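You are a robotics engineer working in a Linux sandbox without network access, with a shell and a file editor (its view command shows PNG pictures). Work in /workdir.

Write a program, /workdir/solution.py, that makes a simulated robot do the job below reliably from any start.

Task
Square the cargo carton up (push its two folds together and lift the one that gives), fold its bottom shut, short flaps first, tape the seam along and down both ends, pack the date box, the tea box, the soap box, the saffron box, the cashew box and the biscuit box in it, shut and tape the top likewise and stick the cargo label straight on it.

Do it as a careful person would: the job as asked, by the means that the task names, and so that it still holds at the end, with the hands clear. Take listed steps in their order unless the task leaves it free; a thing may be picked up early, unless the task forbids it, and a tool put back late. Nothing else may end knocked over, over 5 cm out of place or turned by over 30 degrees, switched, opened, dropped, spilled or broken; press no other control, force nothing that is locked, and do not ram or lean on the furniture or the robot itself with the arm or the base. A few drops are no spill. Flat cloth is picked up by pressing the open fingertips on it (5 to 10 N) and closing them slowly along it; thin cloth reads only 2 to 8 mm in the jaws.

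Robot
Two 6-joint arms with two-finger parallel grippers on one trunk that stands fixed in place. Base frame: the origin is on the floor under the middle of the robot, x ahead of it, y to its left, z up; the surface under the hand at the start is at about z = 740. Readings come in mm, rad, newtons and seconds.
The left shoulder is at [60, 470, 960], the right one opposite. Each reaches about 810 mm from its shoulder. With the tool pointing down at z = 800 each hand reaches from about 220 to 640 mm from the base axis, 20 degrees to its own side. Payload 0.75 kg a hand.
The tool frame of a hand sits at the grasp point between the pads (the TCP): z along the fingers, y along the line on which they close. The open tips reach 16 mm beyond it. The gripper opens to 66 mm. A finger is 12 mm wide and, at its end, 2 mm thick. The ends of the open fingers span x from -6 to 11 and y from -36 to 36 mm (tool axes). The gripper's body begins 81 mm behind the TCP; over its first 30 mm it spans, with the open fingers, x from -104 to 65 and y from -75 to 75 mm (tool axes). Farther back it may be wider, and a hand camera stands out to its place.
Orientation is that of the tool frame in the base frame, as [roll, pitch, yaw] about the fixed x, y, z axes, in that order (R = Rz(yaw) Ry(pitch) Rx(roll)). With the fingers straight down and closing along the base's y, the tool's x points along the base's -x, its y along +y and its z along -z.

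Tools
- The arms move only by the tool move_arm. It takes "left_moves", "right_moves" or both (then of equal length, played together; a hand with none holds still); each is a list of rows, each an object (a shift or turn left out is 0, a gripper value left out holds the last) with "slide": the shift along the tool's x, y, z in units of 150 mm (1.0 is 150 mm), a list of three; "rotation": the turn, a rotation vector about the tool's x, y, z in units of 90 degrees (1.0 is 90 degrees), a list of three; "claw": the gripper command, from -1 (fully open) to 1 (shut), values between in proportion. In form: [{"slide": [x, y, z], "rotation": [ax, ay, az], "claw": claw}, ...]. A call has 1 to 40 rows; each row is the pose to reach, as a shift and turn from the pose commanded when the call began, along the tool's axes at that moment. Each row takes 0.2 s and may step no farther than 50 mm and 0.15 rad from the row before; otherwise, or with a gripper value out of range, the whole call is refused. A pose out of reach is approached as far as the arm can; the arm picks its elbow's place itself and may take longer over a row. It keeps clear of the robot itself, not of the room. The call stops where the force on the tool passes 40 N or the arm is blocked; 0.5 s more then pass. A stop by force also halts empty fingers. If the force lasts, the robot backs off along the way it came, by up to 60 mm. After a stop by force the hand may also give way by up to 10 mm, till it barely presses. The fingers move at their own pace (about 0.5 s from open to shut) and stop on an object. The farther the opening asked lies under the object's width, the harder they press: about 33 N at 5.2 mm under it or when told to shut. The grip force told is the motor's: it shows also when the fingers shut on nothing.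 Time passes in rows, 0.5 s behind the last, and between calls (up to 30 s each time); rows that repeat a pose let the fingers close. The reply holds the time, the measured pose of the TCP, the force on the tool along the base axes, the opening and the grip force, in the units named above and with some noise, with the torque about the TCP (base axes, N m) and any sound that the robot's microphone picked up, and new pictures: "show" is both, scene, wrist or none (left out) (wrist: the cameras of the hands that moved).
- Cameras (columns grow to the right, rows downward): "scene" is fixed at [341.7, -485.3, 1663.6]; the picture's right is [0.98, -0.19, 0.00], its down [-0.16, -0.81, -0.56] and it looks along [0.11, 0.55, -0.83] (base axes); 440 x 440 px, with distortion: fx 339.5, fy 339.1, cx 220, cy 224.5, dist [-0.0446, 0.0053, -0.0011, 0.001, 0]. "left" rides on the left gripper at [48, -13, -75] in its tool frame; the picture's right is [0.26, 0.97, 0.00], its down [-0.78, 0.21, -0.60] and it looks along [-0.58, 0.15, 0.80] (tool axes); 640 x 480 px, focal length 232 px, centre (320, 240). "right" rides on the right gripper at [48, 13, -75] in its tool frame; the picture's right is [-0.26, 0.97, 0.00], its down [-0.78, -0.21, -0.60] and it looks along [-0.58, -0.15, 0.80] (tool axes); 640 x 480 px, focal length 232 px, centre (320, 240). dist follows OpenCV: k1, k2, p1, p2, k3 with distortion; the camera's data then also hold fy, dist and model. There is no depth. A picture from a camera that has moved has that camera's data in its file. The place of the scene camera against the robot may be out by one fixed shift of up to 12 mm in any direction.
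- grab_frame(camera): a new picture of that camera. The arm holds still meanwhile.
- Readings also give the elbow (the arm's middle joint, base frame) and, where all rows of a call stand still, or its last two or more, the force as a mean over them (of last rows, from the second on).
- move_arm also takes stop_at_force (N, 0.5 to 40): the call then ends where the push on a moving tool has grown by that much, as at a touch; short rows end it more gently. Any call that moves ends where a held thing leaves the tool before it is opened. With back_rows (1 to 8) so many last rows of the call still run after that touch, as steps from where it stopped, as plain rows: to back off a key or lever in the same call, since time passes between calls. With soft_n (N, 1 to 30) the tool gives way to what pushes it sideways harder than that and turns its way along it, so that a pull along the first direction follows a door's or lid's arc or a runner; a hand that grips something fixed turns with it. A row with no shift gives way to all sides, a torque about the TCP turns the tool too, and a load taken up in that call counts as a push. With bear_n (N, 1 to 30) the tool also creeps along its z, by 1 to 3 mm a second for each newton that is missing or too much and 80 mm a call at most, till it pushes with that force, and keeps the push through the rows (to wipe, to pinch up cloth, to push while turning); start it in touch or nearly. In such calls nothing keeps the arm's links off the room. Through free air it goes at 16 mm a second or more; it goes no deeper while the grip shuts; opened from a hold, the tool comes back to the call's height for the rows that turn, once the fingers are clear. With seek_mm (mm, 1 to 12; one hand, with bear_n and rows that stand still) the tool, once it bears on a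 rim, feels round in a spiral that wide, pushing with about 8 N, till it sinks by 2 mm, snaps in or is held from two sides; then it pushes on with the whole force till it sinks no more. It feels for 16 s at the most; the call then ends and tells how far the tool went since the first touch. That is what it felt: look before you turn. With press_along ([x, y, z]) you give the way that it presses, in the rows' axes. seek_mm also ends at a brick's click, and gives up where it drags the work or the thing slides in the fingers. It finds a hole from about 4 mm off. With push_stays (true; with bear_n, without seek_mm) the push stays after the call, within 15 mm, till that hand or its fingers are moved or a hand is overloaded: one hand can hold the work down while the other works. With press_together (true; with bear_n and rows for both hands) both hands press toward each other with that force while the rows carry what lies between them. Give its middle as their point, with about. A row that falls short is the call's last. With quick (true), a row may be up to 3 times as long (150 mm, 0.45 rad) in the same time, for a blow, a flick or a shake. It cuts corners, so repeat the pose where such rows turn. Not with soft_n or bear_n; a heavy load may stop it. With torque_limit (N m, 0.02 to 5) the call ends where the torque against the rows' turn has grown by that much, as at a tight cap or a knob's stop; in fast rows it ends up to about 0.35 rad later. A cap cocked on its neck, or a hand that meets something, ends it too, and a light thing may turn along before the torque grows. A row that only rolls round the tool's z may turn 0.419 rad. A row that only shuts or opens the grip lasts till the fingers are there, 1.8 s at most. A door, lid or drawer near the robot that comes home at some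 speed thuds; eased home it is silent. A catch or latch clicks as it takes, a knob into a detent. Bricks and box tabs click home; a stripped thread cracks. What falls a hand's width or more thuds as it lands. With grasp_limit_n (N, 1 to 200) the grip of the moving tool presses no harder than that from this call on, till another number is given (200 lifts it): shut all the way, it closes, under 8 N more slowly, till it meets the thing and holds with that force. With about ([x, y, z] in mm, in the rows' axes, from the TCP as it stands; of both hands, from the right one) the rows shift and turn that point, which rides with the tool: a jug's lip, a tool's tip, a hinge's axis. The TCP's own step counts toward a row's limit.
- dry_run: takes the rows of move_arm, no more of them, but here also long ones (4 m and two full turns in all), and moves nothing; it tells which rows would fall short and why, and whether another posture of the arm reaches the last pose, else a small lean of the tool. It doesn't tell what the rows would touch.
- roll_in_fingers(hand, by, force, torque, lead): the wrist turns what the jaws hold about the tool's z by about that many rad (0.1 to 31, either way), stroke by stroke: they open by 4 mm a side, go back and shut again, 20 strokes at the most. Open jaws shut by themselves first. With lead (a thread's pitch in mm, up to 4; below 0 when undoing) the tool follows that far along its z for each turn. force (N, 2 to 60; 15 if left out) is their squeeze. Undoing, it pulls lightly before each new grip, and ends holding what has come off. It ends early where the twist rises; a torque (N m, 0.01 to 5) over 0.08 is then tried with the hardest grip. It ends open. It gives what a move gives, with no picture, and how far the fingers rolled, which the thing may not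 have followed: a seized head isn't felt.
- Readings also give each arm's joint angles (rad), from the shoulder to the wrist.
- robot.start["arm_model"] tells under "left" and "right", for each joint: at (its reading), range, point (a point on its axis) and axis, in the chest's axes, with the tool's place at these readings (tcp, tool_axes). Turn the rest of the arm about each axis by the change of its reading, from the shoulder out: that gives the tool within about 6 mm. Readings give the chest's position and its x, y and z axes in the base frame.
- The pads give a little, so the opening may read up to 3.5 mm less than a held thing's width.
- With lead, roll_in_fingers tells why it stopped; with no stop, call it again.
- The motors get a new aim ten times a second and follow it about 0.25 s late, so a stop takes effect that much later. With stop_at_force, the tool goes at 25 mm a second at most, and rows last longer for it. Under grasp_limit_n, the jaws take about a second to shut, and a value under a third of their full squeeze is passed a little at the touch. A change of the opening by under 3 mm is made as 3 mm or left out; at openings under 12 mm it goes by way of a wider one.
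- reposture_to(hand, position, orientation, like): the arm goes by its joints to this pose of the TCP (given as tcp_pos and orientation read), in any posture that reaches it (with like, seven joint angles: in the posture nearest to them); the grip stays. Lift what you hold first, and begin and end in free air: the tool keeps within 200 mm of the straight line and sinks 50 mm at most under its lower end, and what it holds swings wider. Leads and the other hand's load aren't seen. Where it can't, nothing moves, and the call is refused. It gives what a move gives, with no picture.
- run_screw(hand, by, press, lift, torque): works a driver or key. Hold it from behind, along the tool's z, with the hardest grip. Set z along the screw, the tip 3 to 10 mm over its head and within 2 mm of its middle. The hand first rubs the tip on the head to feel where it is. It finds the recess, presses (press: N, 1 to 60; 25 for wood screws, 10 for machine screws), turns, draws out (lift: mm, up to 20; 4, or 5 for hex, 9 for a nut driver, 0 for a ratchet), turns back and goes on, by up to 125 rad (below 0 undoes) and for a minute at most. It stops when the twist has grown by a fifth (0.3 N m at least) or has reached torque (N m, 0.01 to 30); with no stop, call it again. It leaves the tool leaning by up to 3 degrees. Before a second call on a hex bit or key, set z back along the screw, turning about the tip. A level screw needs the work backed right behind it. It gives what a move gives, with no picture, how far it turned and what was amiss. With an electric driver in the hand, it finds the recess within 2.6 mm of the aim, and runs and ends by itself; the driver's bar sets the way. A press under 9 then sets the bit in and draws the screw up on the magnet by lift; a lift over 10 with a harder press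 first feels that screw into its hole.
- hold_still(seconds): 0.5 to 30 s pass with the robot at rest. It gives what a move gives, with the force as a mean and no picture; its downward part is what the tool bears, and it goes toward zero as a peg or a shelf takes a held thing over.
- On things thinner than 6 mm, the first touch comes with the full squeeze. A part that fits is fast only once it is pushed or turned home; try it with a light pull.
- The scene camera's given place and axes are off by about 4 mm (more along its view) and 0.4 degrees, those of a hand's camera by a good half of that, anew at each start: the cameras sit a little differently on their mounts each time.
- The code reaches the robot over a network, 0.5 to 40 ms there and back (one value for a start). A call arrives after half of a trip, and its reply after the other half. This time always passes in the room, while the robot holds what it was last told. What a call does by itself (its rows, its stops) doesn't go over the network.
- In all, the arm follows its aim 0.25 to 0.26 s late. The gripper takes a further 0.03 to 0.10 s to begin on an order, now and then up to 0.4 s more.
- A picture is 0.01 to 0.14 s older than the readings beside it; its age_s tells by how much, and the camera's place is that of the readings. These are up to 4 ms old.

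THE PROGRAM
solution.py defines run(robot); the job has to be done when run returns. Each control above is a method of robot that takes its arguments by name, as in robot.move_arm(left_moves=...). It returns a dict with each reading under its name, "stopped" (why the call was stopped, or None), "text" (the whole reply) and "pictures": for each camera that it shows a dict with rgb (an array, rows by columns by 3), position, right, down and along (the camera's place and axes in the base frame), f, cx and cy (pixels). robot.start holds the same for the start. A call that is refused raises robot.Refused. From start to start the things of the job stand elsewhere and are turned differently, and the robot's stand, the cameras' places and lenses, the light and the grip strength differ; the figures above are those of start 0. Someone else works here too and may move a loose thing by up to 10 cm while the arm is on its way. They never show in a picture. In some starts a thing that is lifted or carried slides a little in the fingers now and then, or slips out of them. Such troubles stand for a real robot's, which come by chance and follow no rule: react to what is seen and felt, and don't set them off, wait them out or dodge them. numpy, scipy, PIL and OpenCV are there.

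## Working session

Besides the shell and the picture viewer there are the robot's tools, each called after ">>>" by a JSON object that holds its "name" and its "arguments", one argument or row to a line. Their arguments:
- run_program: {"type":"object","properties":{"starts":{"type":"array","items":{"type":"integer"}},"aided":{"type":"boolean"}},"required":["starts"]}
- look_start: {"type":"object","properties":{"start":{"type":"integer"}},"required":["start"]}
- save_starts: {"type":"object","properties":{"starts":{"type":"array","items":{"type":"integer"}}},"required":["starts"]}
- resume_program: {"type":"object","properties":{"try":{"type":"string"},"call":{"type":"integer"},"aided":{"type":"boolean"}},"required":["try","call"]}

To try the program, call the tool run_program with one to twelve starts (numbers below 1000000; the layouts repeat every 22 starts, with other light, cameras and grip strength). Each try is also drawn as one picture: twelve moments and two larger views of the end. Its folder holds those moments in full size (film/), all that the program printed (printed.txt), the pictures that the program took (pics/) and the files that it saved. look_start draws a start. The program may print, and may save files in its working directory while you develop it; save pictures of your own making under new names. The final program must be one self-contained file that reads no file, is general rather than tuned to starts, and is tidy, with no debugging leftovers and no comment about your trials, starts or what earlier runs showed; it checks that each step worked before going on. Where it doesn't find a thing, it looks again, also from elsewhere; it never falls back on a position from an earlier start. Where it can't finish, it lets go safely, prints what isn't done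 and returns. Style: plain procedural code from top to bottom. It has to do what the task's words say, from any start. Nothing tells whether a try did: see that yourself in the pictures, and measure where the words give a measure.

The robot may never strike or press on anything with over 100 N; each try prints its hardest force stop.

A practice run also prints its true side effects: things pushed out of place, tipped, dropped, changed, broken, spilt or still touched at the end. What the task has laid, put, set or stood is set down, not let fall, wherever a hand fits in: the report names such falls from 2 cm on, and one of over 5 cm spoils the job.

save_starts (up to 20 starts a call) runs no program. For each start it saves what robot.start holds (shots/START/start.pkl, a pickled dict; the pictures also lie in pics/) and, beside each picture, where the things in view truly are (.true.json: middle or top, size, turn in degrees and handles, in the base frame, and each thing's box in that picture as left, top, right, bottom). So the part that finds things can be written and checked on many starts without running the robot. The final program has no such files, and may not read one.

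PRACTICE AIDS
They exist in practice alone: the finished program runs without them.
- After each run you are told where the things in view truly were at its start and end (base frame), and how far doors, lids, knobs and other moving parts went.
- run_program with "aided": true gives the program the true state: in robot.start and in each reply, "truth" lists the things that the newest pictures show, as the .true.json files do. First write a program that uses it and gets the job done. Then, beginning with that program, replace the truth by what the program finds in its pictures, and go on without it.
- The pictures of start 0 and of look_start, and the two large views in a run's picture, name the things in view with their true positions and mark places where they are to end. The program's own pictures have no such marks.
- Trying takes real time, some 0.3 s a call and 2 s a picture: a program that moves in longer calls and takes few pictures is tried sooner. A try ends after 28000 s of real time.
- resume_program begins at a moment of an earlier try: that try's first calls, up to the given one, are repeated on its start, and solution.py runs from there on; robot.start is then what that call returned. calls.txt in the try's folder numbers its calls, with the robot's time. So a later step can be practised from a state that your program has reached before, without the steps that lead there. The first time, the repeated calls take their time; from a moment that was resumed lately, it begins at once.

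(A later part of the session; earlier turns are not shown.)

```bash
cd /workdir/dev; cat world.py gun.py steps.py; cat e40.py; cat mk.sh o.sh
```

```text
UP = np.array([0., 0., 1.])
ROOM = {'table': [(np.array([600., 0, TABLE - 50]), np.eye(3), np.array([500., 1000, 50]))], 'plinth': [(np.array([-15., 0, 733]), np.eye(3), np.array([200., 700, 100]))]}
def side_of(skew, k):
    """Wall k (0, 2: ends; 1, 3: long) in the carton's frame: middle of the card, outward way, half length, half height."""
    s = 1 if k < 2 else -1
    if k % 2: n, m = np.array([0., s, 0]), s * 85 * np.array([math.sin(skew), math.cos(skew), 0])
    else: n, m = s * np.array([math.cos(skew), -math.sin(skew), 0]), np.array([s * 120., 0, 0])
    return m + 1.75 * n, n, (85, 120)[k % 2], (46.8, 50.8)[k % 2]
def carton_blocks(c, R, skew=0., up=(0, 0, 0, 0), down=(0, 0, 0, 0)):
    out = []
    for k in range(4):
        m, n, w, hz = side_of(skew, k); t = np.cross(UP, n)
        out.append((c + R @ m, R @ np.column_stack([n, t, UP]), np.array([1.75, w + 1.5, hz])))
        for s, a in ((1, up[k]), (-1, down[k])):
            d = s * math.cos(a) * UP - math.sin(a) * n
            out.append((c + R @ (m + s * hz * UP + 43 * d), R @ np.column_stack([np.cross(t, d), t, d]), np.array([1.75, w - 2, 43])))
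    return out
def balls(h, q, opening):
    e, w, p, R = chain(h, q); g = opening / 2
    tool = [(0, y, -95, 23) for y in (-58, -29, 0, 29, 58)] + [(52, 13 * SIDE[h], -84, 21), (-68, 0, -102, 26), (-95, 0, -108, 28), (0, 0, -130, 34), (0, 0, -165, 34), (0, 0, -200, 36)]
    tool += [(x, s * (g + y), z, r) for s in (-1, 1) for x, y, z, r in ((2, 1, 11, 6), (2, 3, -4, 9), (1, 5, -22, 13), (8, 9, -44, 14), (-7, 9, -44, 14), (13, 12, -66, 16), (-13, 12, -66, 16))]
    tool = np.array(tool, float)
    return np.vstack([p + tool[:, :3] @ R.T, e + np.outer(np.linspace(0, 0.88, 8), w - e)]), np.r_[tool[:, 3], np.full(8, 38.)]
def distances(P, blocks):
    c, R, s = (np.array(x) for x in zip(*blocks))
    d = np.abs(np.einsum('nbi,bij->nbj', P[:, None] - c, R)) - s
    return np.linalg.norm(np.maximum(d, 0), axis=2) + np.minimum(d.max(2), 0)
def clearance(h, q, opening=None, without=()):
    P, r = balls(h, q, gap(h) if opening is None else opening); o = HANDS[h == 'left']
    if h in HELD:
        p, R = fk(h, q); P, r = np.vstack([P, p + HELD[h][:, :3] @ R.T]), np.r_[r, HELD[h][:, 3]]
    Q, s = balls(o, S['q'][o], gap(o))
    if o in HELD:
        p, R = fk(o, S['q'][o]); Q, s = np.vstack([Q, p + HELD[o][:, :3] @ R.T]), np.r_[s, HELD[o][:, 3]]
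    a = (distances(P, [b for k, v in ROOM.items() if k not in without for b in v]).min(1) - r).min()
    return min(a, (np.linalg.norm(P[:, None] - Q, axis=2) - r[:, None] - s).min() - 10)
HELD = {}
WEIGHT = np.array([1.5, 1.5, 1.2, 0.5, 0.7, 0.3])
def cross_wrist(h, q0, q1):
    b0, b1 = q0[4] - CAL[h][4], q1[4] - CAL[h][4]
    if b0 * b1 > 0: return [q1]
    a, b = (q0 + (q1 - q0) * np.clip((b0 - np.sign(b0) * e) / (b0 - b1), 0, 1) for e in (0.17, -0.17))
    u, v = max(abs(b0) - 0.17, 1e-6), max(abs(b1) - 0.17, 1e-6)
    a[[3, 5]] = b[[3, 5]] = (q0 + (q1 - q0) * u / (u + v))[[3, 5]]
    m = (a + b) / 2; m[4] = CAL[h][4]; e = np.sign(b0) * 0.06 * np.eye(6)[4]
    return [a, m + e, m - e, b, q1]
def route(h, q1, opening=None, margin=30):
    q0 = S['q'][h]; rng = np.random.default_rng(0); ends = clearance(h, q0, opening), clearance(h, q1, opening); best = None
    for k in range(400):
        spread = min(0.15 + k / 150, 1.0)
        via = [] if k == 0 else [np.clip(q0 + (q1 - q0) * f + rng.normal(size=6) * spread * [0.4, 0.3, 0.4, 0.6, 0.5, 0.5] - [0, 0.4 * spread, 0, 0, 0, 0], LIMITS[:, 0] + 0.15, LIMITS[:, 1] - 0.15) for f in ((0.5,), (0.15, 0.85), (0.1,), (0.9,))[k % 4]]
        if any(abs(q[4] - CAL[h][4]) < 0.25 or q[2] < 0.5 or q[2] > 2.6 for q in via): continue
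        way = [q0]
        for q in via + [q1]: way += cross_wrist(h, way[-1], q)
        path = [x for a, b in zip(way, way[1:]) for x in jline(h, a, b)]; worst = 0
        for x in path:
            near = [np.abs((x[3] - q) * WEIGHT).sum() * 50 for q in (q0, q1)]
            worst = min(worst, clearance(h, x[3], opening) - min(margin, ends[0] - 3 + near[0], ends[1] - 3 + near[1]))
            if best and worst * 10 - len(path) < best[0]: break
        else: best = (worst * 10 - len(path), path, worst)
        if best[2] == 0 and (k == 0 or k > 30): break
    if best[2] < 0: print('route', h, 'short by %.0f' % -best[2], np.round(ends))
    return best[1]
def travel(h, p, R, F=None, g=None, near=None, **kw):
    q = ik(h, p, R, S['q'][h] if near is None else near)
    if q is None: raise RuntimeError('no ik %s %s' % (h, p))
    S['v'][h] = np.zeros(6)
    return play({h: route(h, q, None if g is None else max(g, gap(h)))}, {h: g}, free=0.6, **kw)
def truth_carton(up='bottom'):
    """standing carton from the truth: centre, axes, skew, upper flap angles"""
    T = {}
    for e in LOG + [S['last']]: T.update({t['name']: t for t in e.get('truth', [])})
    c = T['cargo carton']; yaw = math.radians(c['yaw']); th = math.radians([T[n]['now'] for n in T if n.endswith(('left wall', 'right wall'))][0])
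    return T
BOX = {}
def from_truth(R0, end='bottom'):
    T = {}
    for e in LOG[-6:] + [S['last']]: T.update({t['name'][13:]: t for t in e.get('truth', []) if t['name'].startswith('cargo carton')})
    a = math.radians(T['']['yaw']); th = [T[n]['now'] if 'back' not in n else 180 - T[n]['now'] for n in T if n.endswith('wall')][0]
    a += math.pi * round(wrap(math.atan2(R0[1, 0], R0[0, 0]) - a) / math.pi); B = rz(a); sk = math.radians(90 - th) * (1 if end == 'bottom' else -1)
    o = np.array(T['']['centre']); k = 1 if (o - BOX['c']) @ B[:, 1] > 0 else 3
    BOX.update(c=o - B @ side_of(sk, k)[0], R=B, sk=sk); ROOM['carton'] = carton_blocks(BOX['c'], B, sk, np.radians(BOX.get('up', [0, 0, 0, 0])))
    print('carton', BOX['c'], '%.1f %.1f' % (math.degrees(a), math.degrees(sk)))
def on_flap(k, phi, r, along=0., off=0.):
    m, n, w, hz = side_of(BOX['sk'], k); a = math.radians(phi); d = math.cos(a) * UP - math.sin(a) * n; o = math.sin(a) * UP + math.cos(a) * n
    return BOX['c'] + BOX['R'] @ (m + hz * UP + r * d + (1.75 + off) * o + along * np.array([k % 2, 1 - k % 2, 0])), BOX['R'] @ o
def gs(tag=''):
    g=truth('red tape gun'); r=S['last']
    ex=[t for t in r.get('truth',[]) if 'tape' in t['name'] and 'gun' not in t['name']]
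    ro=pose('right')[0]+pose('right')[1]@GUN['p'] if GUN else 0
    print(S['n'],tag,'roller',np.round(ro),'d',(pose('right')[0]-S['aim']['right'][0]).round(1),'F',force('right'),'gap',gap('right'),g and (g['centre'],g['yaw'],g['tilt'],g['handles']),ex)
def gun_pose(P,az,phi,F=(0,0,0)):
    t=rz(math.radians(az))[:,0]; z=np.array([0,0,1.]); f=math.radians(phi)
    h=math.cos(f)*t+math.sin(f)*z; u=-math.sin(f)*t+math.cos(f)*z
    G=np.column_stack([-h,u,np.cross(-h,u)]); R=G@GUN['R'].T
    return at(P,R,GUN['p'],F)
def gun_balls(): HELD['right']=np.array([np.r_[GUN['p']+GUN['R']@(np.array(x[:3])-[230.4,-35,0]),x[3]] for x in ((230,-35,0,28),(200,-10,0,35),(125,26,0,60),(40,0,0,20),(-50,0,0,20))])
def lane(s,phi,F,off=0,y=0):
    """s: along the tape; 0 = far top edge, negative down the far wall; corners take 19 mm"""
    c,B=BOX['c'],BOX['R']; az=math.degrees(math.atan2(B[1,0],B[0,0])); L=247; q=19
    if s<0: P,a=[-123.5,y,52.5+s],-90
    elif s<q: P,a=[-123.5,y,52.5],-90+90*s/q
    elif s<q+L: P,a=[-123.5+s-q,y,52.5],0
    elif s<2*q+L: P,a=[123.5,y,52.5],90*(s-q-L)/q
    else: P,a=[123.5,y,52.5-(s-2*q-L)],90
    n=B@[math.sin(math.radians(a)),0,math.cos(math.radians(a))]
    return gun_pose(c+B@P+(12+off)*n,az,phi,-F*n)
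def names(): return sorted(set(t['name'] for t in S['last'].get('truth',[]) if not t['name'].endswith(('flap','wall','box'))))
def gp(x,z,phi,fx=0,fz=0,y=0):
    c,B=BOX['c'],BOX['R']; return gun_pose(c+B@[x,y,52.5+z],math.degrees(math.atan2(B[1,0],B[0,0])),phi,B@[fx,0,fz])
def gst(tag=''):
    p,R=pose('right'); c,B=BOX['c'],BOX['R']; ro=B.T@(p+R@GUN['p']-c)-[0,0,52.5]; G=B.T@R@GUN['R']; g=truth('red tape gun'); k=truth('cargo carton'); t=''
    if g:
        gx=unit(np.array(g['centre'])-g['handles'][0]); t='handle %s'%(B.T@(np.array(g['handles'][0])-(p+R@(GUN['p']-GUN['R']@[230.4,-35,0])))).round()
    print(S['n'],tag,'roller',ro.round(),'phi %.0f lean %.0f'%(math.degrees(math.atan2(-G[2,0],-G[0,0])),math.degrees(-G[1,0])),'F',(B.T@force('right')).round(),'gap',gap('right'),t,k and (k['centre'],k['yaw'],k['tilt']),' '.join(''.join(w[0] for w in t['name'].split()[2:]) + '%.0f' % t['now'] for t in S['last'].get('truth', []) if 'flap' in t['name']))
def gm(*pts,step=6,tag='g',cam=True):
    play({'right':poly('right',[gp(*p) for p in pts],step)},show='scene',tag=tag); gst(str(pts[-1]))
    if cam: grab('left',tag)
def peek(h,eye,target,tag='g'):
    best=None
    for roll in range(-180,180,15):
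        p,R=aim_cam(h,eye,target,roll); q=ik(h,p,R,S['q'][h])
        if q is None or abs(q[4])<0.3 or np.abs(q[3:]).max()>2.9: continue
        cl=clearance(h,q)
        if cl<12: continue
        s=np.abs((q-S['q'][h])*WEIGHT).sum()
        if best is None or s<best[0]: best=(s,p,R)
    if best is None: print('no peek',eye); return
    travel(h,*best[1:]); return grab(h,tag)
def lean(a, b, roll=0.):
    """Tool whose top leans a degrees to the carton's +x and b degrees to its +y; at roll 0 the tool's x runs along the carton's."""
    z = rx(-math.radians(b)) @ ry(math.radians(a)) @ -UP
    return BOX['R'] @ rx(-math.radians(b)) @ ry(math.radians(a)) @ np.diag([1., -1, -1]) @ rz(math.radians(roll))
def local(x, y, z): return BOX['c'] + BOX['R'] @ [x, y, 52.5 + z]
def truth_box(end='bottom'):
    T = {}
    for e in LOG[-4:] + [S['last']]: T.update({t['name'][13:]: t for t in e.get('truth', []) if t['name'].startswith('cargo carton')})
    w = [n for n in T if n.endswith('wall')][0]; th = T[w]['now'] if 'back' not in w else 180 - T[w]['now']
    sk = math.radians(90 - th) * (1 if end == 'bottom' else -1); ins = T.get('inside'); ref = T.get('') or T.get('back wall')
    a = math.radians((T.get('') or ins)['yaw']); a += math.pi * round(wrap(math.atan2(BOX['R'][1, 0], BOX['R'][0, 0]) - a) / math.pi); B = rz(a)
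    o = np.array(ref['centre']); k = 1 if (o - BOX['c']) @ B[:, 1] > 0 else 3
    BOX.update(c=o - B @ side_of(sk, k)[0], R=B, sk=sk); ROOM['carton'] = carton_blocks(BOX['c'], B, sk, np.radians(BOX.get('up', [0, 0, 0, 0])))
    print('carton', BOX['c'], '%.1f %.1f' % (math.degrees(a), math.degrees(sk)))
def see(end='bottom'):
    grab('scene', 'f')
    if 'DRY' in globals(): ROOM['carton'] = carton_blocks(BOX['c'], BOX['R'], 0, np.radians(BOX.get('up', [0, 0, 0, 0])))
    else: truth_box(end)
def fold_gap(th): return float(np.interp(th, [45, 85], [36, 0]))
def near_tip(th, F=0., off=0.):
    P, o = on_flap(0, th, np.interp(th, [50, 90], [60, 54]), 0, off)
    return at(P, rz(-BOX['sk']) @ lean(np.interp(th, [0, 70], [30, 45]), -10, np.interp(th, [40, 95], [90, 10])), [2, -fold_gap(th) / 2, 16], -F * o)
def far_tip(th, F=0., off=0.):
    P, o = on_flap(2, th, np.interp(th, [50, 90], [60, 44]), np.interp(th, [40, 90], [0, -8]), off)
    return at(P, rz(-BOX['sk']) @ lean(np.interp(th, [0, 50, 90], [-20, -30, -40]), 20, np.interp(th, [35, 85], [-90, 0])), [2, -fold_gap(th) / 2, 16], -F * o)
def straddle(x, y, z, lam, w, F=0., side=0.): return at(local(x, y, z), lean(42, lam, 180), [2, w / 2, 16], BOX['R'] @ [0, side, -F])
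def right_long(ps, F=0., off=0., side=0.):
    P, o = on_flap(1, ps, np.interp(ps, [0, 30, 90], [66, 60, 52]), 30, off)
    return at(P, lean(-8, np.interp(ps, [0, 90], [34, 30])), [2, 34, 16], -F * o + side * BOX['R'][:, 1])
def left_long(ps, F=0., off=0.):
    P, o = on_flap(3, ps, np.interp(ps, [0, 30, 90], [66, 62, 58]), 25, off)
    return at(P, lean(15, -32), [2, 0, 16], -F * o)
def wait(t):
    S['last'] = S['robot'].hold_still(seconds=t); note(S['last'])
def close_flaps():
    for h, (p, R, F) in (('left', near_tip(0, off=15)), ('right', far_tip(0, off=15))): travel(h, p + [0, 0, 42], R, g=36)
    trim('left', 'right', n=1)
    both([{'left': near_tip(0, 0, 15), 'right': far_tip(0, 0, 15)}], step=12)
    trim('left', 'right', n=1, show='both', tag='f'); status(); sk = BOX['sk']
    both([{'left': near_tip(0, 0, 3), 'right': far_tip(0, 0, 3)}], step=8)
    for ths in (range(0, 15, 2), range(16, 31, 3), range(32, 61, 4), range(64, 101, 4)):
        path = {h: [] for h in HANDS}
        for th in ths:
            BOX['sk'] = sk * np.interp(th, [4, 28], [1, 0]); path['left'].append(near_tip(th, min(th / 2, 8))); path['right'].append(far_tip(th, min(th / 2, 8)))
        play(path, {h: [fold_gap(th) for th in ths] for h in HANDS}, show='both', tag='f'); status('%d' % th)
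def close_long():
    p, R, F = S['aim']['left']
    play({'left': poly('left', [(p + [0, 0, 25], R), (local(115, 0, 100), R)], 12)}, {'left': 44}); BOX['up'] = [50, 0, 95, 0]; see()
    travel('left', *straddle(140, -64, 75, 0, 44))
    line('left', *straddle(135, -64, 70, 0, 44)); trim('left', n=1, show='both', tag='f'); status('over')
    play({'left': poly('left', [straddle(96, -64, 40, 0, 44), straddle(90, -66, 15, 0, 44, 8), straddle(88, -68, -10, 0, 44, 10)], 6)}, show='both', tag='f'); status('down')
    for lams in (range(0, 25, 4), range(28, 51, 4)):
        ws = [np.interp(l, [0, 20, 48], [36, 20, 10]) for l in lams]
        play({'left': [straddle(88, np.interp(l, [0, 20], [-71, -80]), np.interp(l, [20, 48], [-10, -7]), l, w, 11) for l, w in zip(lams, ws)]}, {'left': ws}, show='both', tag='f'); status('%d' % lams[-1])
    p, R, F = S['aim']['right']; q = right_long(0, off=15)
    play({'right': poly('right', [(p + BOX['R'] @ [0, 10, 15], R), (local(-75, 30, 70), R), (local(-45, 70, 125), lean(-12, 25)), (q[0] + [0, 0, 55], q[1])], 15)}); BOX['up'] = [90, 0, 90, 42]; see()
    line('right', *right_long(0, off=15), g=66, step=12); trim('right', n=1, show='both', tag='f'); status('at')
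    line('right', *right_long(0, 0, 3))
    for pss in (range(0, 37, 3), range(39, 61, 3), range(63, 91, 3)):
        Fs = [np.interp(ps, [0, 14, 78, 90], [0, 9, 11, 22]) for ps in pss]; lams = [np.interp(ps, [36, 60], [48, 22]) for ps in pss]; ws = [np.interp(ps, [40, 70], [10, 16]) for ps in pss]
        play({'right': [right_long(ps, F) for ps, F in zip(pss, Fs)], 'left': [straddle(88, -80, -7, l, w, np.interp(ps, [50, 80], [11, 3]), F * math.cos(math.radians(ps))) for ps, F, l, w in zip(pss, Fs, lams, ws)]}, {'left': ws}, show='both', tag='f'); status('%d' % pss[-1])
    close_rest()
def close_rest():
    p, R, F = S['aim']['left']
    for d in (12, 50, 100): line('left', p - R[:, 2] * d + BOX['R'] @ [0, -min(d / 4, 4), 0], R, g=34, step=10, show='both', tag='f'); status('out')
    BOX['up'] = [90, 90, 90, 22]; see(); travel('left', *left_long(22, off=20), g=0); trim('left', n=1); line('left', *left_long(22, off=3))
    for pss in (range(22, 55, 4), range(58, 91, 4)):
        Fs = [np.interp(ps, [22, 34, 78, 90], [0, 9, 10, 16]) for ps in pss]
        play({'left': [left_long(ps, F) for ps, F in zip(pss, Fs)], 'right': [right_long(90, 22, 0, -F * math.cos(math.radians(ps))) for ps, F in zip(pss, Fs)]}, show='both', tag='f'); status('%d' % pss[-1])
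    wait(15)
    both([{'left': left_long(ps, 3), 'right': right_long(ps, 3)} for ps in (85, 70, 55)] + [{'left': left_long(45, 0, 40), 'right': right_long(45, 0, 40)}], step=10, show='both', tag='f'); status('free')
def gun_grasp(H, yaw):
    G = rz(yaw); return np.array(H, float) + G @ [35, 0, -2], G @ tilted(0, 42, 180)
def pick_gun(H, yaw):
    p, R = gun_grasp(H, yaw)
    travel('right', p - R[:, 2] * 40 + [0, 0, 50], R, g=44); line('right', p - R[:, 2] * 20 + [0, 0, 22]); trim('right', n=1); line('right', p + [0, 0, 4], step=8); trim('right', n=1, show='both', tag='g'); status('at gun')
    grip('right', 0, 4); Rg = tilted(0, 54.4, 180)
    GUN.update(R=Rg.T, p=np.array([-25., 0, -31]) + Rg.T @ np.array([230.4, -35, 0])); LOAD['right'] = (Rg.T @ np.array([75., 10, 0]), 4.)
    line('right', p + [0, 0, 24], step=5); line('right', p + [0, 0, 180], step=12, show='both', tag='g'); gun_balls()
def hold_both(z, F=0.): return at(local(88, 0, z), lean(35, 0, 180), [4, 0, 16], [0, 0, -F])
def side_press(z, F=0.): return at(local(10, -58, z), lean(15, -32), [2, 0, 16], [0, 0, -F])
def tape():
    travel('left', *hold_both(75), g=66); trim('left', n=1)
    travel('right', *gp(-165, -5, 78)); trim('right', n=2, show='both', tag='g'); gst('far')
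    play({'left': poly('left', [hold_both(42), hold_both(34, 14), hold_both(0, 20), hold_both(0, 24)], 6)}, show='both', tag='g'); status('held')
    gm((-150, -55, 80), cam=False); trim('right', n=1); gm((-135.5, -55, 80), (-135.5, -55, 80, 6), (-135.5, 0, 76, 6), cam=False)
    gm((-133, 24, 74), (-112, 24, 74), (-110, 12, 74), (-110, 12, 74, 0, -7), cam=False)
    gm((15, 12, 80, 0, -7), cam=False)
    p, R, F = S['aim']['left']; play({'left': poly('left', [hold_both(3), hold_both(20), (local(150, -60, 70), R)], 10)})
    BOX['up'] = [90] * 4; see(); travel('left', *at(local(-10, -130, 60), lean(15, -32), [2, 0, 16]), g=0)
    near_end()
LAG = np.zeros(3)
def roller():
    p, R = pose('right'); return BOX['R'].T @ (p + R @ GUN['p'] - BOX['c']) - [0, 0, 52.5]
def roll_to(x, z, phi, fx=0, fz=0, fix='', step=6, n=2):
    for k in range(n + 1):
        play({'right': poly('right', [gp(x + LAG[0], z + LAG[2], phi, fx, fz, LAG[1])], step)}, show='scene', tag='g')
        e = (np.array([x, 0, z]) - roller()) * [a in fix for a in 'xyz']; gst('%s lag %s' % ((x, z, phi, fx, fz), LAG.round()))
        LAG[:] += 0.8 * e
        if np.abs(e).max() < 3: break
def near_end():
    roll_to(60, 12, 78, 0, -13, 'xy', n=0); roll_to(100, 12, 76, 0, -13, 'xy', n=0); roll_to(108, 12, 76, 0, -13, 'xy', n=0)
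    roll_to(108, 12, 58, 0, -12, 'xy', n=0); roll_to(110, 12, 40, 0, -11, 'xy', n=0); x = 112
    play({'left': poly('left', [side_press(30), side_press(0), side_press(0, 20)], 10)}, show='both', tag='g'); status('side')
    for k in range(12):
        x += 5; roll_to(x, 12, 38, 0, -11, 'y', n=0, step=3)
        if roller()[2] < -2: break
    x0 = x; roll_to(x - 4, -8, 38, -7, -6, 'y', n=0, step=3)
    roll_to(x - 4, -45, 38, -7, -6, 'yz', n=0, step=4); roll_to(x - 4, -55, 38, -7, -6, 'yz', n=0, step=4)
    for phi in (46, 54, 62, 70): roll_to(x - 4 + max(0, phi - 47) / 2, -55, phi, -7, -4, n=0)
    roll_to(165, -70, 75, n=0); roll_to(200, -70, 75, n=0); roll_to(200, -20, 75, n=0)
    play({'left': poly('left', [side_press(2), side_press(30), (local(20, -130, 70), lean(15, -32))], 10)})
    travel('right', *gp(0, 50, 75, 0, 0, 200))
    peek('left', local(235, -60, 70), local(100, 0, -10)); peek('left', local(-130, -110, 130), local(-100, 0, 0))
def put_gun(H, yaw):
    p, R = gun_grasp(H, yaw)
    travel('right', p + [0, 0, 120], R); line('right', p + [0, 0, 45], step=12, show='both', tag='g'); gst(); LOAD.pop('right'); HELD.pop('right')
    line('right', p + [0, 0, 4], step=5, show='both', tag='g'); gst(); grip('right', 44, 4)
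    play({'right': poly('right', [(p - R[:, 2] * 20 + [0, 0, 25], R), (p - R[:, 2] * 40 + [0, 0, 90], R)], 10)}, show='both', tag='g'); gst()
def vee(h, c, u, al, pitch, F=0., back=0.):
    z0 = u * SIDE[h]; R = rotvec(-u * math.radians(al)) @ rotvec(np.cross(UP, z0) * math.radians(pitch)) @ frame(z0, UP * SIDE[h]) @ rz(math.radians(12 * (h == 'left')))
    return at(c - z0 * (123 + back), R, [2, 0, 16], F * z0)
def flip():
    u = BOX['R'] @ rz(math.radians(-29))[:, 0]; c = BOX['c'] * [1, 1, 0]; b0 = {'left': 15, 'right': 45}; F = 9
    def both_at(z, al, b, F=0., back=0.): return {h: vee(h, c + z * UP, u, al, b[h], F, back) for h in HANDS}
    for h in HANDS: travel(h, *both_at(880, 0, b0, 0, 65)[h], g=66, near=np.radians([0, 0, 0, 0, -50, 0]) if h == 'left' else None)
    both([both_at(844, 0, b0, 0, 45)], free=0.7); both([both_at(844, 0, b0, 0, 12)], step=10, free=0.5, show='both', tag='v'); status('near')
    both([both_at(844, 0, b0), both_at(844, 0, b0, F)], step=3, show='both', tag='v'); status('held')
    def pit(al): k = math.cos(math.radians(al)); return {'left': 0, 'right': (45 if k > 0 else 25) * k * abs(k)}
    both([both_at(870, 0, b0, F)], step=5, show='both', tag='v'); status('up')
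    both([both_at(932, 0, pit(0), F)], step=8, show='both', tag='v'); status('up')
    for a in (0, 60, 120): both([both_at(932, al, pit(al), F) for al in range(a + 5, a + 61, 5)], show='both', tag='v'); status('%d' % (a + 60))
    b1 = {'left': -35, 'right': -35}
    both([both_at(890, 180, {'left': -10, 'right': -35}, F), both_at(845, 180, b1, F)], step=8, show='both', tag='v'); status('low')
    both([both_at(821, 180, b1, F)], step=4, show='both', tag='v'); status('down')
    both([both_at(823, 180, b1), both_at(826, 180, b1, 0, 15), both_at(850, 180, b1, 0, 60)], step=6, show='both', tag='v'); status('free')
def run(robot):
    init(robot,('069',131)); quiet()
    try:
        BOX.update(c=np.array([398.2,-39,876.]),R=rz(math.radians(146)),sk=0.,up=[90]*4); see()
        ROOM['feeder']=[(np.array([320,-290,778.]),rz(math.radians(-11)),np.array([90,60,38.]))]
        ROOM['gun']=[(np.array([525,-391,769.]),rz(math.radians(88)),np.array([154,63,29.]))]
        flip()
    finally: finish()
#!/bin/bash
cd /workdir; cat dev/kin.py dev/vis.py dev/mot.py dev/world.py dev/gun.py dev/steps.py "$@" > solution.py
#!/bin/bash
d=$(ls -d /workdir/runs/* | sort | tail -1); cat $d/out.txt | cut -c1-${1:-330}
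```

```bash
cd /workdir/dev; sed -i "s/rz(math.radians(12 \* (h == 'left')))/rz(math.radians(-12 * (h == 'left')))/" steps.py; ./mk.sh dev/e40.py; python3 dry.py 18 -v 2>&1 | tail -50; cat dry.py; cat vis.py
```

```text
  dry 133 l 20 [ 43  17 148 -14 -63  18] q4 0 far 399 arms 612 body 43 plinth
  dry 134 r 9 [16 39 75 42 79 64] q4 77 far 514 arms 371 body 73 gun
  dry 135 l 3 [ 44  27 143 -12 -67  16] q4 64 far 246 arms 331 body 42 plinth
  dry 135 r 3 [18 42 78 43 73 62] q4 73 far 511 arms 331 body 37 gun
  dry 136 l 4 [ 46  29 137 -10 -62  17] q4 62 far 277 arms 265 body 46 plinth
  dry 136 r 4 [22 41 80 44 71 64] q4 71 far 504 arms 265 body 21 carton
136 near |l [330  95 850] d[0 0 0] F[0 0 0] g66 |r [ 465 -171  854] d[0 0 0] F[ 0  0 -1] g66 | lbf90 ftf2 rtf-0 bw92 lw88 (array([ 348, -108,  876]), -34.0, 90)
  dry 137 l 10 [ 47  29 134 -10 -61  18] q4 61 far 288 arms 241 body 46 carton
  dry 137 r 10 [23 41 80 45 70 64] q4 70 far 501 arms 241 body 13 carton
137 held |l [336  84 850] d[0 0 0] F[0 0 0] g66 |r [ 460 -160  854] d[0 0 0] F[ 0  0 -1] g66 | lbf90 ftf2 rtf-0 bw92 lw88 (array([ 348, -108,  876]), -34.0, 90)
  dry 138 l 6 [ 47  24 135 -11 -56  19] q4 56 far 287 arms 241 body 47 carton
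  dry 138 r 6 [23 38 79 44 72 67] q4 70 far 502 arms 241 body 16 carton
138 up |l [336  84 876] d[0 0 0] F[0 0 0] g66 |r [ 460 -160  880] d[0 0 0] F[ 0  0 -1] g66 | lbf90 ftf2 rtf-0 bw92 lw88 (array([ 348, -108,  876]), -34.0, 90)
  dry 139 l 8 [ 46  22 137 -10 -71  19] q4 58 far 282 arms 241 body 59 carton
  dry 139 r 8 [23 33 75 43 78 73] q4 73 far 513 arms 241 body 39 carton
139 up |l [335  85 934] d[0 0 0] F[0 0 0] g66 |r [ 460 -160  942] d[0 0 0] F[ 0  0 -1] g66 | lbf90 ftf2 rtf-0 bw92 lw88 (array([ 348, -108,  876]), -34.0, 90)
  dry 140 l 19 [ 47  22 137  -9 -71 -41] q4 71 far 276 arms 243 body 52 carton
  dry 140 r 19 [ 16  42  89  81  86 -10] q4 64 far 500 arms 243 body 61 carton
140 60 |l [334  84 933] d[0 0 0] F[0 0 0] g66 |r [ 460 -163  933] d[0 0 0] F[ 0  0 -1] g66 | lbf90 ftf2 rtf-0 bw92 lw88 (array([ 348, -108,  876]), -34.0, 90)
  dry 141 l 13 [  47   22  137   -9  -72 -102] q4 71 far 276 arms 244 body 44 plinth
  dry 141 r 13 [ 17  52  69  76 100 -62] q4 88 far 529 arms 244 body 53 gun
141 120 |l [333  84 931] d[0 0 0] F[0 0 0] g66 |r [ 464 -161  934] d[0 0 0] F[ 0  0 -1] g66 | lbf90 ftf2 rtf-0 bw92 lw88 (array([ 348, -108,  876]), -34.0, 90)
  dry 142 l 12 [  47   23  137   -9  -72 -161] q4 72 far 276 arms 244 body 22 plinth
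  dry 142 r 12 [  19   39   77   61   85 -117] q4 85 far 543 arms 244 body 61 carton
142 180 |l [335  85 930] d[0 0 0] F[0 0 0] g66 |r [ 460 -161  941] d[0 0 0] F[ 0  0 -1] g66 | lbf90 ftf2 rtf-0 bw92 lw88 (array([ 348, -108,  876]), -34.0, 90)
  dry 143 l 11 [  48   19  129  -20  -26 -151] q4 26 far 311 arms 238 body 11 carton
  dry 143 r 11 [  21   44   80   54   74 -122] q4 74 far 507 arms 238 body 30 carton
143 low |l [336  83 853] d[0 0 0] F[0 0 0] g66 |r [ 459 -159  856] d[0 0 0] F[ 0  0 -1] g66 | lbf90 ftf2 rtf-0 bw92 lw88 (array([ 348, -108,  876]), -34.0, 90)
  dry 144 l 6 [  48   23  129  -16  -30 -155] q4 27 far 312 arms 238 body 8 carton
  dry 144 r 6 [  21   47   80   54   73 -124] q4 73 far 501 arms 238 body 14 carton
144 down |l [336  83 829] d[0 0 0] F[0 0 0] g66 |r [ 459 -159  832] d[0 0 0] F[ 0  0 -1] g66 | lbf90 ftf2 rtf-0 bw92 lw88 (array([ 348, -108,  876]), -34.0, 90)
  dry 145 l 17 [  45   11  142  -20  -31 -153] q4 30 far 312 arms 238 body 8 carton
  dry 145 r 17 [  14   45   76   50   81 -123] q4 73 far 513 arms 238 body 15 carton
145 free |l [308 137 858] d[0 0 0] F[0 0 0] g66 |r [ 487 -213  861] d[0 0 0] F[ 0  0 -1] g66 | lbf90 ftf2 rtf-0 bw92 lw88 (array([ 348, -108,  876]), -34.0, 90)
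import runpy,sys,pickle,glob,os,copy
import numpy as np
os.makedirs('/tmp/dry',exist_ok=True); os.chdir('/tmp/dry')
M=runpy.run_path('/workdir/solution.py'); G=M['run'].__globals__
G['command']=lambda h,q,aim: q-G['CAL'][h][:6]
G['DRY']=1; G['quiet']=lambda:None; G['save']=lambda:None
class Ref(Exception): pass
class Fake:
    Refused=Ref
    def __init__(s):
        s.start=pickle.load(open('/workdir/shots/%s/start.pkl'%(sys.argv[1] if len(sys.argv)>1 else 0),'rb')); s.cur=None; s.worst={}
        s.start['truth']=[t for f in glob.glob('/workdir/shots/%s/pics/*.true.json'%(sys.argv[1] if len(sys.argv)>1 else 0)) for t in __import__('json').load(open(f))['things']]
    def ini(s):
        if s.cur is None:
            s.r={k:v for k,v in G['S']['last'].items() if k in('truth',) or k.startswith(('left_','right_','clock'))}
            s.cur={h:G['S']['cmd0'][h] for h in G['HANDS']}; s.q={h:G['joints'](h) for h in G['HANDS']}
    def put(s,h,p,R):
        q=G['ik'](h,p,R,s.q[h])
        if q is None: print('DRY unreachable',h,p); return
        d=np.abs(q-s.q[h]).max()
        if d>0.45: print('DRY jump',h,np.degrees(s.q[h]).round(),np.degrees(q).round())
        s.q[h]=q; s.r[h+'_tcp_pos']=list(p); s.r[h+'_orientation']=list(G['Rot'].from_matrix(R).as_euler('xyz')); s.r[h+'_joint angles']=list(np.insert(q,2,0))
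    def rep(s): return dict(s.r,stopped=None,text='',pictures={})
    def move_arm(s,**k):
        s.ini(); hs=[h for h in G['HANDS'] if h+'_moves' in k]; st={h:s.cur[h] for h in hs}; m={h:9 for h in hs}; arms=999; room={h:(999,'') for h in hs}; far={h:0 for h in hs}
        for i in range(len(k[hs[0]+'_moves'])):
            for h in hs:
                row=k[h+'_moves'][i]; p0,R0=st[h]; pp,RR=s.cur[h]
                p=p0+R0@np.array(row['slide'])*150; R=R0@G['rotvec'](np.array(row['rotation'])*np.pi/2)
                if np.linalg.norm(p-pp)>50 or np.linalg.norm(G['logrot'](RR.T@R))>0.15: print('DRY long row',h,G['S']['n'],np.linalg.norm(p-pp),np.linalg.norm(G['logrot'](RR.T@R)))
                s.put(h,p,R); m[h]=min(m[h],abs(s.q[h][4])); s.cur[h]=(p,R); far[h]=max(far[h],np.linalg.norm(p-R[:,2]*G['HAND']-G['SHOULDER'][h]))
                if 'claw' in row: s.r[h+'_finger_gap']=(1-row['claw'])*33
            B={h:G['balls'](h,s.q[h]+G['CAL'][h][:6],s.r[h+'_finger_gap']) for h in G['HANDS']}
            for h in G['HELD']:
                p,R=G['fk'](h,s.q[h]+G['CAL'][h][:6]); B[h]=(np.vstack([B[h][0],p+G['HELD'][h][:,:3]@R.T]),np.r_[B[h][1],G['HELD'][h][:,3]])
            (P,r),(Q,t)=B.values(); arms=min(arms,(np.linalg.norm(P[:,None]-Q,axis=2)-r[:,None]-t).min())
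            for h in hs:
                ix=np.r_[0:11,25:33]
                for n,bl in G['ROOM'].items(): room[h]=min(room[h],((G['distances'](B[h][0][ix],bl).min(1)-B[h][1][ix]).min(),n))
        for h in hs:
            if '-v' in sys.argv or m[h]<0.15 or arms<15: print('  dry',G['S']['n']+1,h[0],len(k[h+'_moves']),np.degrees(s.q[h]).round().astype(int),'q4 %.0f far %.0f arms %.0f body %.0f %s'%(np.degrees(m[h]),far[h],arms,*room[h]))
        return s.rep()
    def reposture_to(s,hand,position,orientation,like):
        s.ini(); s.q[hand]=np.delete(like,2); s.cur[hand]=(np.array(position),G['rpy'](orientation)); s.put(hand,*s.cur[hand]); print('  dry swing',hand,np.degrees(s.q[hand]).round()); return s.rep()
    def grab_frame(s,camera): s.ini(); return {'pictures':{},'truth':s.r.get('truth',[])}
    def hold_still(s,seconds): s.ini(); return s.rep()
oi=G['init']
def init(*a,**k):
    oi(*a,**k); G['S']['cmd0']=dict(G['S']['cmd'])
G['init']=init
if 'from_truth' in G:
    oft=G['from_truth']; seen=[]
    def ft(R0,*a,**k):
        if not seen: seen.append(1); return oft(R0,*a,**k)
        G['BOX'].update(R=R0,sk=0.); G['ROOM']['carton']=G['carton_blocks'](G['BOX']['c'],R0,0.,np.radians(G['BOX'].get('up',[0,0,0,0])))
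    G['from_truth']=ft
if '-v' not in sys.argv:
    for f in ('status','gs'): G[f]=lambda *a,**k:None
M['run'](Fake())
import cv2
from scipy.optimize import least_squares
TABLE = 740.0
CAL = {'left': np.zeros(12), 'right': np.zeros(12), 'scene': np.zeros(6)}
CAST = dict.fromkeys(CAL, (0.0, 0.0))
def view_of(pic, name, reply):
    v = {'name': name, 'rgb': pic['rgb'], 'p': np.array(pic['position'], float), 'R': np.column_stack([pic['right'], pic['down'], pic['along']]),
         'f': np.array([pic['f'], pic.get('fy', pic['f'])]), 'c': np.array([pic['cx'], pic['cy']]) - 0.5, 'dist': np.array(pic.get('dist', np.zeros(5)), float)}
    if name != 'scene': v['q'] = np.delete(np.array(reply[name + '_joint angles'], float), 2)
    a = cv2.GaussianBlur(pic['rgb'].astype(np.float32), (0, 0), 0.7) + 6
    v['rg'], v['gb'], v['lum'] = np.log(a[..., 0] / a[..., 1]), np.log(a[..., 1] / a[..., 2]), a.max(2) - 6
    v['a'] = a
    rg, gb = v['rg'][::4, ::4], v['gb'][::4, ::4]
    m = (rg < -0.08) & (rg > -0.4) & (gb > -0.05) & (gb < 0.3) & (v['lum'][::4, ::4] > 60)
    if m.sum() > 400: CAST[name] = np.median(rg[m]) + 0.2, np.median(gb[m]) - 0.13
    v['rg'] -= CAST[name][0]; v['gb'] -= CAST[name][1]
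    return v
def true_pose(h, q, p, R, cal=None):
    cal = CAL[h] if cal is None else cal
    p0, R0 = fk(h, q); p1, R1 = fk(h, q + cal[:6]); D = R1 @ R0.T
    return p1 + D @ (p - p0), D @ R
def camera(v, cal=None):
    cal = (cal or CAL)[v['name']]
    p, R = (v['p'], v['R']) if v['name'] == 'scene' else true_pose(v['name'], v['q'], v['p'], v['R'], cal)
    return p + R @ cal[-6:-3], R @ rotvec(cal[-3:])
def project(v, P, cam=None):
    p, R = cam or camera(v); c = (np.asarray(P, float) - p) @ R
    z = np.maximum(c[..., 2], 1e-3); x, y = c[..., 0] / z, c[..., 1] / z
    k1, k2, p1, p2, k3 = v['dist']
    if k1 or k2:
        r = np.minimum(x * x + y * y, 2.0); g = 1 + r * (k1 + r * (k2 + r * k3))
        x, y = x * g + 2 * p1 * x * y + p2 * (r + 2 * x * x), y * g + p1 * (r + 2 * y * y) + 2 * p2 * x * y
    return np.where(c[..., 2:] > 15, np.stack([x, y], -1) * v['f'] + v['c'], -1e4)
def sample(img, uv, fill=0.0):
    uv = np.asarray(uv, np.float32); s = uv.shape[:-1]; uv = uv.reshape(-1, 2); n = len(uv)
    uv = np.vstack([uv, np.zeros((-n % 256 or 256, 2), np.float32)]).reshape(-1, 256, 2)
    out = cv2.remap(img.astype(np.float32, copy=False), uv[..., 0], uv[..., 1], cv2.INTER_LINEAR, borderMode=cv2.BORDER_CONSTANT, borderValue=[fill] * 4)
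    return out.reshape((-1,) + img.shape[2:])[:n].reshape(s + img.shape[2:])
def ramp(x, a, b): return np.clip((x - a) / (b - a), 0, 1)
def brown(v):
    if 'brown' not in v:
        v['brown'] = ramp(v['rg'], 0.04, 0.11) * ramp(v['rg'], 0.5, 0.4) * ramp(v['gb'], 0.16, 0.23) * ramp(v['lum'], 15, 30)
    return v['brown']
def green(v):
    if 'green' not in v:
        v['green'] = ramp(v['rg'], -0.06, -0.12) * ramp(v['rg'], -0.45, -0.35) * ramp(v['gb'], -0.02, 0.04) * ramp(v['gb'], 0.32, 0.25) * ramp(v['lum'], 20, 35)
    return v['green']
# a block is (centre, axes, half sizes)
def outline(blocks, eye, gap=8.0):
    """Points (block, place in block, edge way, outward way) on the outline of the blocks as seen from eye."""
    out = []
    for b, (c, R, s) in enumerate(blocks):
        e = (eye - c) @ R
        for k in range(3):
            i, j = (k + 1) % 3, (k + 2) % 3
            if s[k] < 4: continue
            for si in (-1, 1):
                for sj in (-1, 1):
                    if (si * e[i] > s[i]) == (sj * e[j] > s[j]): continue
                    n = max(2, int(2 * s[k] / gap)); L = np.zeros((n, 10)); L[:, 0] = b
                    L[:, 1 + k] = (np.arange(n) + 0.5) / n * 2 - 1; L[:, 1 + i] = si; L[:, 1 + j] = sj
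                    L[:, 4 + k] = 1; L[:, 7 + i] = si; L[:, 7 + j] = sj; out.append(L)
    return np.vstack(out)
def on_blocks(blocks, L, shift=0):
    b = L[:, 0].astype(int); c, R, s = (np.array(x)[b] for x in zip(*blocks))
    return c + np.einsum('nij,nj->ni', R, L[:, 1:4] * s + shift)
def hits(blocks, eye, P):
    """How far along eye->P (1 at P) the first block lies."""
    t = np.full(len(P), np.inf)
    for c, R, s in blocks:
        e = (eye - c) @ R; d = (P - eye) @ R; d = np.where(np.abs(d) < 1e-9, 1e-9, d)
        a, b = (-s - e) / d, (s - e) / d; lo, hi = np.minimum(a, b).max(1), np.maximum(a, b).min(1)
        t = np.where((lo < hi) & (lo > 0), np.minimum(t, lo), t)
    return t
def find_edges(v, cam, blocks, inside, outside, reach, gap=8.0):
    L = outline(blocks, cam[0], gap); P = on_blocks(blocks, L)
    L = L[np.isinf(hits(blocks, cam[0], on_blocks(blocks, L, L[:, 7:10] * 2.5)))]
    if not len(L): return L, np.zeros((0, 2)), np.zeros((0, 2))
    u = project(v, on_blocks(blocks, L), cam); t = project(v, on_blocks(blocks, L, L[:, 4:7]), cam) - u
    n = t[:, ::-1] * [1, -1] / (np.linalg.norm(t, axis=1, keepdims=True) + 1e-9)
    n *= np.sign(((project(v, on_blocks(blocks, L, L[:, 7:10]), cam) - u) * n).sum(1))[:, None]
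    d = np.arange(-reach - 5, reach + 5.1, 1.0); uv = u[:, None] + d[None, :, None] * n[:, None]
    a, b = sample(inside, uv), sample(outside, uv); m = len(d) - 10
    score = np.minimum(sum(a[:, k:k + m] for k in (1, 2, 3)), sum(b[:, k:k + m] for k in (7, 8, 9))) / 3
    k = np.argmax(score - 0.15 * np.abs(d[5:-5]) / reach, 1); ok = score[np.arange(len(k)), k] > 0.7
    L, n, u = L[ok], n[ok], (u + n * d[5 + k][:, None])[ok]
    if len(L):
        d = np.arange(-4.5, 4.6, 0.5); c = sample(v['a'], u[:, None] + d[None, :, None] * n[:, None])
        way = c[:, -3:].mean(1) - c[:, :3].mean(1)
        g = np.maximum(np.einsum('nkc,nc->nk', np.diff(c, axis=1), way), 0) ** 3
        u = u + n * ((g * (d[1:] - 0.25)).sum(1) / (g.sum(1) + 1e-9))[:, None]
    return L, n, u
def fit_outline(views, model, x0, sigma, masks, reaches, cameras=None, gap=8.0):
    """Fit the blocks model(x) to the outlines in the views; returns x and the misses in pixels per view."""
    x0 = np.array(x0, float); sigma = np.array(sigma, float); z = np.zeros(len(x0))
    cameras = cameras or (lambda x, fixed=[camera(v) for v in views]: fixed)
    for reach in reaches:
        x = x0 + z * sigma
        found = [find_edges(v, c, model(x), *masks(v), reach, gap) for v, c in zip(views, cameras(x))]
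        def misses(z):
            x = x0 + z * sigma; blocks = model(x)
            return [((project(v, on_blocks(blocks, L), c) - u) * n).sum(1) if len(L) else np.zeros(0) for v, c, (L, n, u) in zip(views, cameras(x), found)]
        def cost(z):
            r = np.concatenate(misses(z)) / (0.15 * reach + 0.3)
            return np.r_[np.sign(r) * np.sqrt(np.log1p(r * r)) * 0.5, z]
        z = least_squares(cost, z, max_nfev=12).x
    return x0 + z * sigma, misses(z)
def flat_blocks(x):
    R = rz(x[2]); o = np.array([x[0], x[1], TABLE]); out = []
    for y, z, w, d, a in ((0, 2, 120, 137, 0), (-205, 5.5, 85, 133, -0.035), (35, 8.5, 85, 133, -0.035), (-170, 11.7, 120, 137, 0)):
        out.append((o + R @ [0, y, z], R @ rx(a), np.array([d, w - 1.5, 1.75])))
    return out
def guess_flat(views):
    gx, gy = np.meshgrid(np.arange(0, 900, 5.), np.arange(-500, 500, 5.), indexing='ij'); P = np.stack([gx, gy, gx * 0 + TABLE + 10], -1)
    vote = sum(sample(brown(v) - green(v), project(v, P)) for v in views).astype(np.float32); best = (-1e9,)
    k = np.stack(np.meshgrid(np.arange(-55, 56) * 5., np.arange(-55, 56) * 5., indexing='ij'), -1)
    for a in np.radians(np.arange(-50, 51, 2)):
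        l = np.abs(k @ rz(a)[:2, :2]); K = 2.0 * ((l[..., 0] < 135) & (l[..., 1] < 205)) - ((l[..., 0] < 155) & (l[..., 1] < 225))
        s = cv2.filter2D(vote, -1, K.astype(np.float32), borderType=cv2.BORDER_CONSTANT); i = np.unravel_index(np.argmax(s), s.shape)
        if s[i] > best[0]: best = (s[i], np.r_[P[i][:2] + rz(a)[:2, 1] * 85, a])
    return best[1]
CAL_SIGMA = np.r_[np.radians([2, 1.5, 1.5, 4, 4, 4]), 1.5, 1.5, 1.5, np.radians([.2, .2, .2])]
def calibrate(views, x, loose=30):
    def cal(x): return {'left': x[3:15], 'right': x[15:27], 'scene': x[27:33]}
    sigma = np.r_[loose, loose, 0.1, CAL_SIGMA, CAL_SIGMA, 7, 7, 7, np.radians([.3, .3, .3])]
    x, miss = fit_outline(views, flat_blocks, np.r_[x, np.zeros(30)], sigma, lambda v: (brown(v), green(v)), (40, 25, 10, 4, 3), lambda x: [camera(v, cal(x)) for v in views], 12.0)
    CAL.update(cal(x))
    return x[:3], miss
```

>>> {"name": "resume_program", "arguments": {
  "try": "069_start18",
  "call": 131,
  "aided": true
}}

```text
start 18: the program ran to its end; ended at 353 s after 14 calls; force stops 0; side effects: none; picture: runs/070_start18/film.png
truly, at the start (base frame, mm): cargo carton middle [383.0, 102.0, 742.0], turned -86.0 degrees; date box middle [331.0, 334.0, 758.0], turned 96.0 degrees; cargo carton inside top [339.0, 99.0, 828.0], turned -86.0 degrees; tea box middle [611.0, 442.0, 760.0], turned 66.0 degrees; soap box middle [308.0, 450.0, 755.0], turned -153.0 degrees; saffron box middle [509.0, 342.0, 751.0], turned -74.0 degrees; cashew box middle [619.0, 307.0, 759.0], turned 99.0 degrees; biscuit box middle [452.0, 475.0, 757.0], turned -20.0 degrees; cargo label middle [292.0, -286.0, 815.0], turned -101.0 degrees; cargo carton back bottom flap middle [300.0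, -74.0, 752.0], turned to 0.0 degrees (shut 90.0, open 0.0); cargo carton back wall middle [394.0, -68.0, 752.0], turned to 178.0 degrees (shut 90.0, open 0.0); cargo carton front bottom flap middle [289.0, 96.0, 742.0], turned to 0.0 degrees (shut 90.0, open 0.0); cargo carton left bottom flap middle [291.0, 131.0, 749.0], turned to 0.0 degrees (shut 90.0, open 0.0); cargo carton left wall middle [381.0, 137.0, 749.0], turned to 2.0 degrees (shut 90.0, open 0.0); cargo carton back top flap middle [488.0, -62.0, 752.0], turned to 0.0 degrees (shut 90.0, open 0.0); cargo carton front top flap middle [477.0, 108.0, 742.0], turned to 0.0 degrees (shut 90.0, open 0.0)
truly, at the end (base frame, mm): cargo carton middle [494.0, -42.0, 792.0], turned -94.0 degrees; date box middle [331.0, 334.0, 758.0], turned 96.0 degrees; cargo carton inside top [407.0, -35.0, 748.0], turned -94.0 degrees; tea box middle [611.0, 442.0, 760.0], turned 66.0 degrees; soap box middle [308.0, 450.0, 755.0], turned -153.0 degrees; saffron box middle [509.0, 342.0, 751.0], turned -74.0 degrees; cashew box middle [619.0, 307.0, 759.0], turned 99.0 degrees; biscuit box middle [452.0, 475.0, 757.0], turned -20.0 degrees; cargo label middle [290.0, -285.0, 815.0], turned -99.0 degrees; cargo carton right top flap middle [398.0, -160.0, 882.0], turned to -0.0 degrees (shut 90.0, open 0.0); cargo carton left top flap middle [416.0, 83.0, 882.0], turned to -0.0 degrees (shut 90.0, open 0.0); cargo carton right wall middle [398.0, -160.0, 792.0], turned to 87.7 degrees (shut 90.0, open 0.0); cargo carton left wall middle [416.0, 83.0, 792.0], turned to 87.7 degrees (shut 90.0, open 0.0); cargo carton front top flap middle [493.0, -41.0, 886.0], turned to 1.2 degrees (shut 90.0, open 0.0); cargo carton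 right bottom flap middle [400.0, -117.0, 746.0], turned to 89.9 degrees (shut 90.0, open 0.0); cargo carton back top flap middle [321.0, -35.0, 886.0], turned to 0.7 degrees (shut 90.0, open 0.0)
truly, parts that move: cargo carton back bottom flap turns from 90 (shut) to 0 (open) degrees: 0 at the start, 0 to 90.3 on the way, 90.3 at the end; cargo carton back wall turns from 90 (shut) to 0 (open) degrees: 178 at the start, 92.2 to 178 on the way, 92.3 at the end; cargo carton front bottom flap turns from 90 (shut) to 0 (open) degrees: 0 at the start, 0 to 90.2 on the way, 90.2 at the end; cargo carton left bottom flap turns from 90 (shut) to 0 (open) degrees: 0 at the start, 0 to 90 on the way, 90 at the end; cargo carton left wall turns from 90 (shut) to 0 (open) degrees: 2 at the start, 2 to 87.8 on the way, 87.7 at the end; cargo carton back top flap turns from 90 (shut) to 0 (open) degrees: 0 at the start, 0 to 0.8 on the way, 0.7 at the end; cargo carton front top flap turns from 90 (shut) to 0 (open) degrees: 0 at the start, 0 to 1.2 on the way, 1.2 at the end; cargo carton right wall turns from 90 (shut) to 0 (open) degrees: 87.8 at the start, 87.7 to 87.8 on the way, 87.7 at the end
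```

```bash
cd /workdir; dev/o.sh
```

```text
carton [399.2 -38.  876. ] -214.0 2.2
136 near |l [331  96 850] d[0 1 0] F[-1  2  2] g66 |r [ 467 -171  854] d[ 0 -1  0] F[ 6  1 -2] g66 | lbf90 rbf90 ltf-0 rtf-0 bw92 lw88 rw88 (array([ 348, -108,  876]), -34.0, 90)
137 held |l [330  81 851] d[-7 -4  1] F[-8 10  0] g66 |r [ 464 -166  855] d[ 4 -7  1] F[ 7 -8 -2] g66 | lbf90 rbf90 ltf-0 rtf-0 bw92 lw88 rw88 (array([ 354, -115,  878]), -30.0, 90)
138 up |l [330  79 875] d[-7 -6 -1] F[-3  6 -3] g66 |r [ 466 -166  878] d[ 5 -7 -2] F[ 6 -8 -4] g66 | lbf90 rbf90 ltf-0 rtf-0 bw92 lw88 rw88 (array([ 355, -117,  901]), -30.0, 90)
139 up |l [336  84 933] d[-1 -2 -1] F[-4  4 -3] g66 |r [ 466 -165  942] d[ 5 -6  0] F[ 6 -7 -2] g66 | lbf90 rbf90 ltf-0 rtf-0 bw92 lw88 rw88 (array([ 357, -112,  967]), -31.0, 92)
140 60 |l [331  82 934] d[-4 -3  0] F[-4  7 -3] g66 |r [ 464 -166  933] d[ 2 -3  1] F[ 1 -8  1] g66 | lbf90 ftf1 ltf-0 rtf-0 bw92 lw88 rw88 (array([ 359, -109,  886]), -44.0, 44)
141 120 |l [332  83 928] d[-2 -2 -4] F[-3  8 -1] g66 |r [ 466 -163  935] d[ 1 -3  1] F[ 0 -8  3] g66 | btf1 ftf1 ltf-0 rtf-0 bw92 lw88 rw88 (array([427, -73, 847]), -78.0, 40)
142 180 |l [339  89 927] d[ 4  3 -3] F[-3  8  0] g66 |r [ 461 -162  940] d[ 0 -2 -1] F[ 8 -7 -2] g66 | rbf90 btf1 ftf1 ltf-0 rtf-0 bw92 lw88 rw88 (array([490, -40, 893]), -94.0, 88)
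143 low |l [337  85 851] d[ 1  1 -1] F[-6 10 -3] g66 |r [ 461 -163  854] d[ 1 -4 -2] F[ 6 -8  1] g66 | rbf90 btf1 ftf1 ltf-0 rtf-0 bw92 lw88 rw88 (array([491, -41, 805]), -94.0, 87)
144 down |l [338  84 833] d[2 0 4] F[-10  18   9] g66 |r [ 462 -164  837] d[ 2 -5  5] F[  4 -14   8] g66 | rbf90 btf1 ftf1 ltf-0 rtf-0 bw92 lw88 rw88 (array([493, -42, 792]), -94.0, 90)
145 free |l [311 136 858] d[ 2 -1  0] F[ 1 -2 -3] g66 |r [ 487 -212  861] d[0 0 0] F[-1  1 -3] g66 | rbf90 btf1 ftf1 ltf-0 rtf-0 lw88 rw88 (array([494, -42, 792]), -94.0, 90)
```

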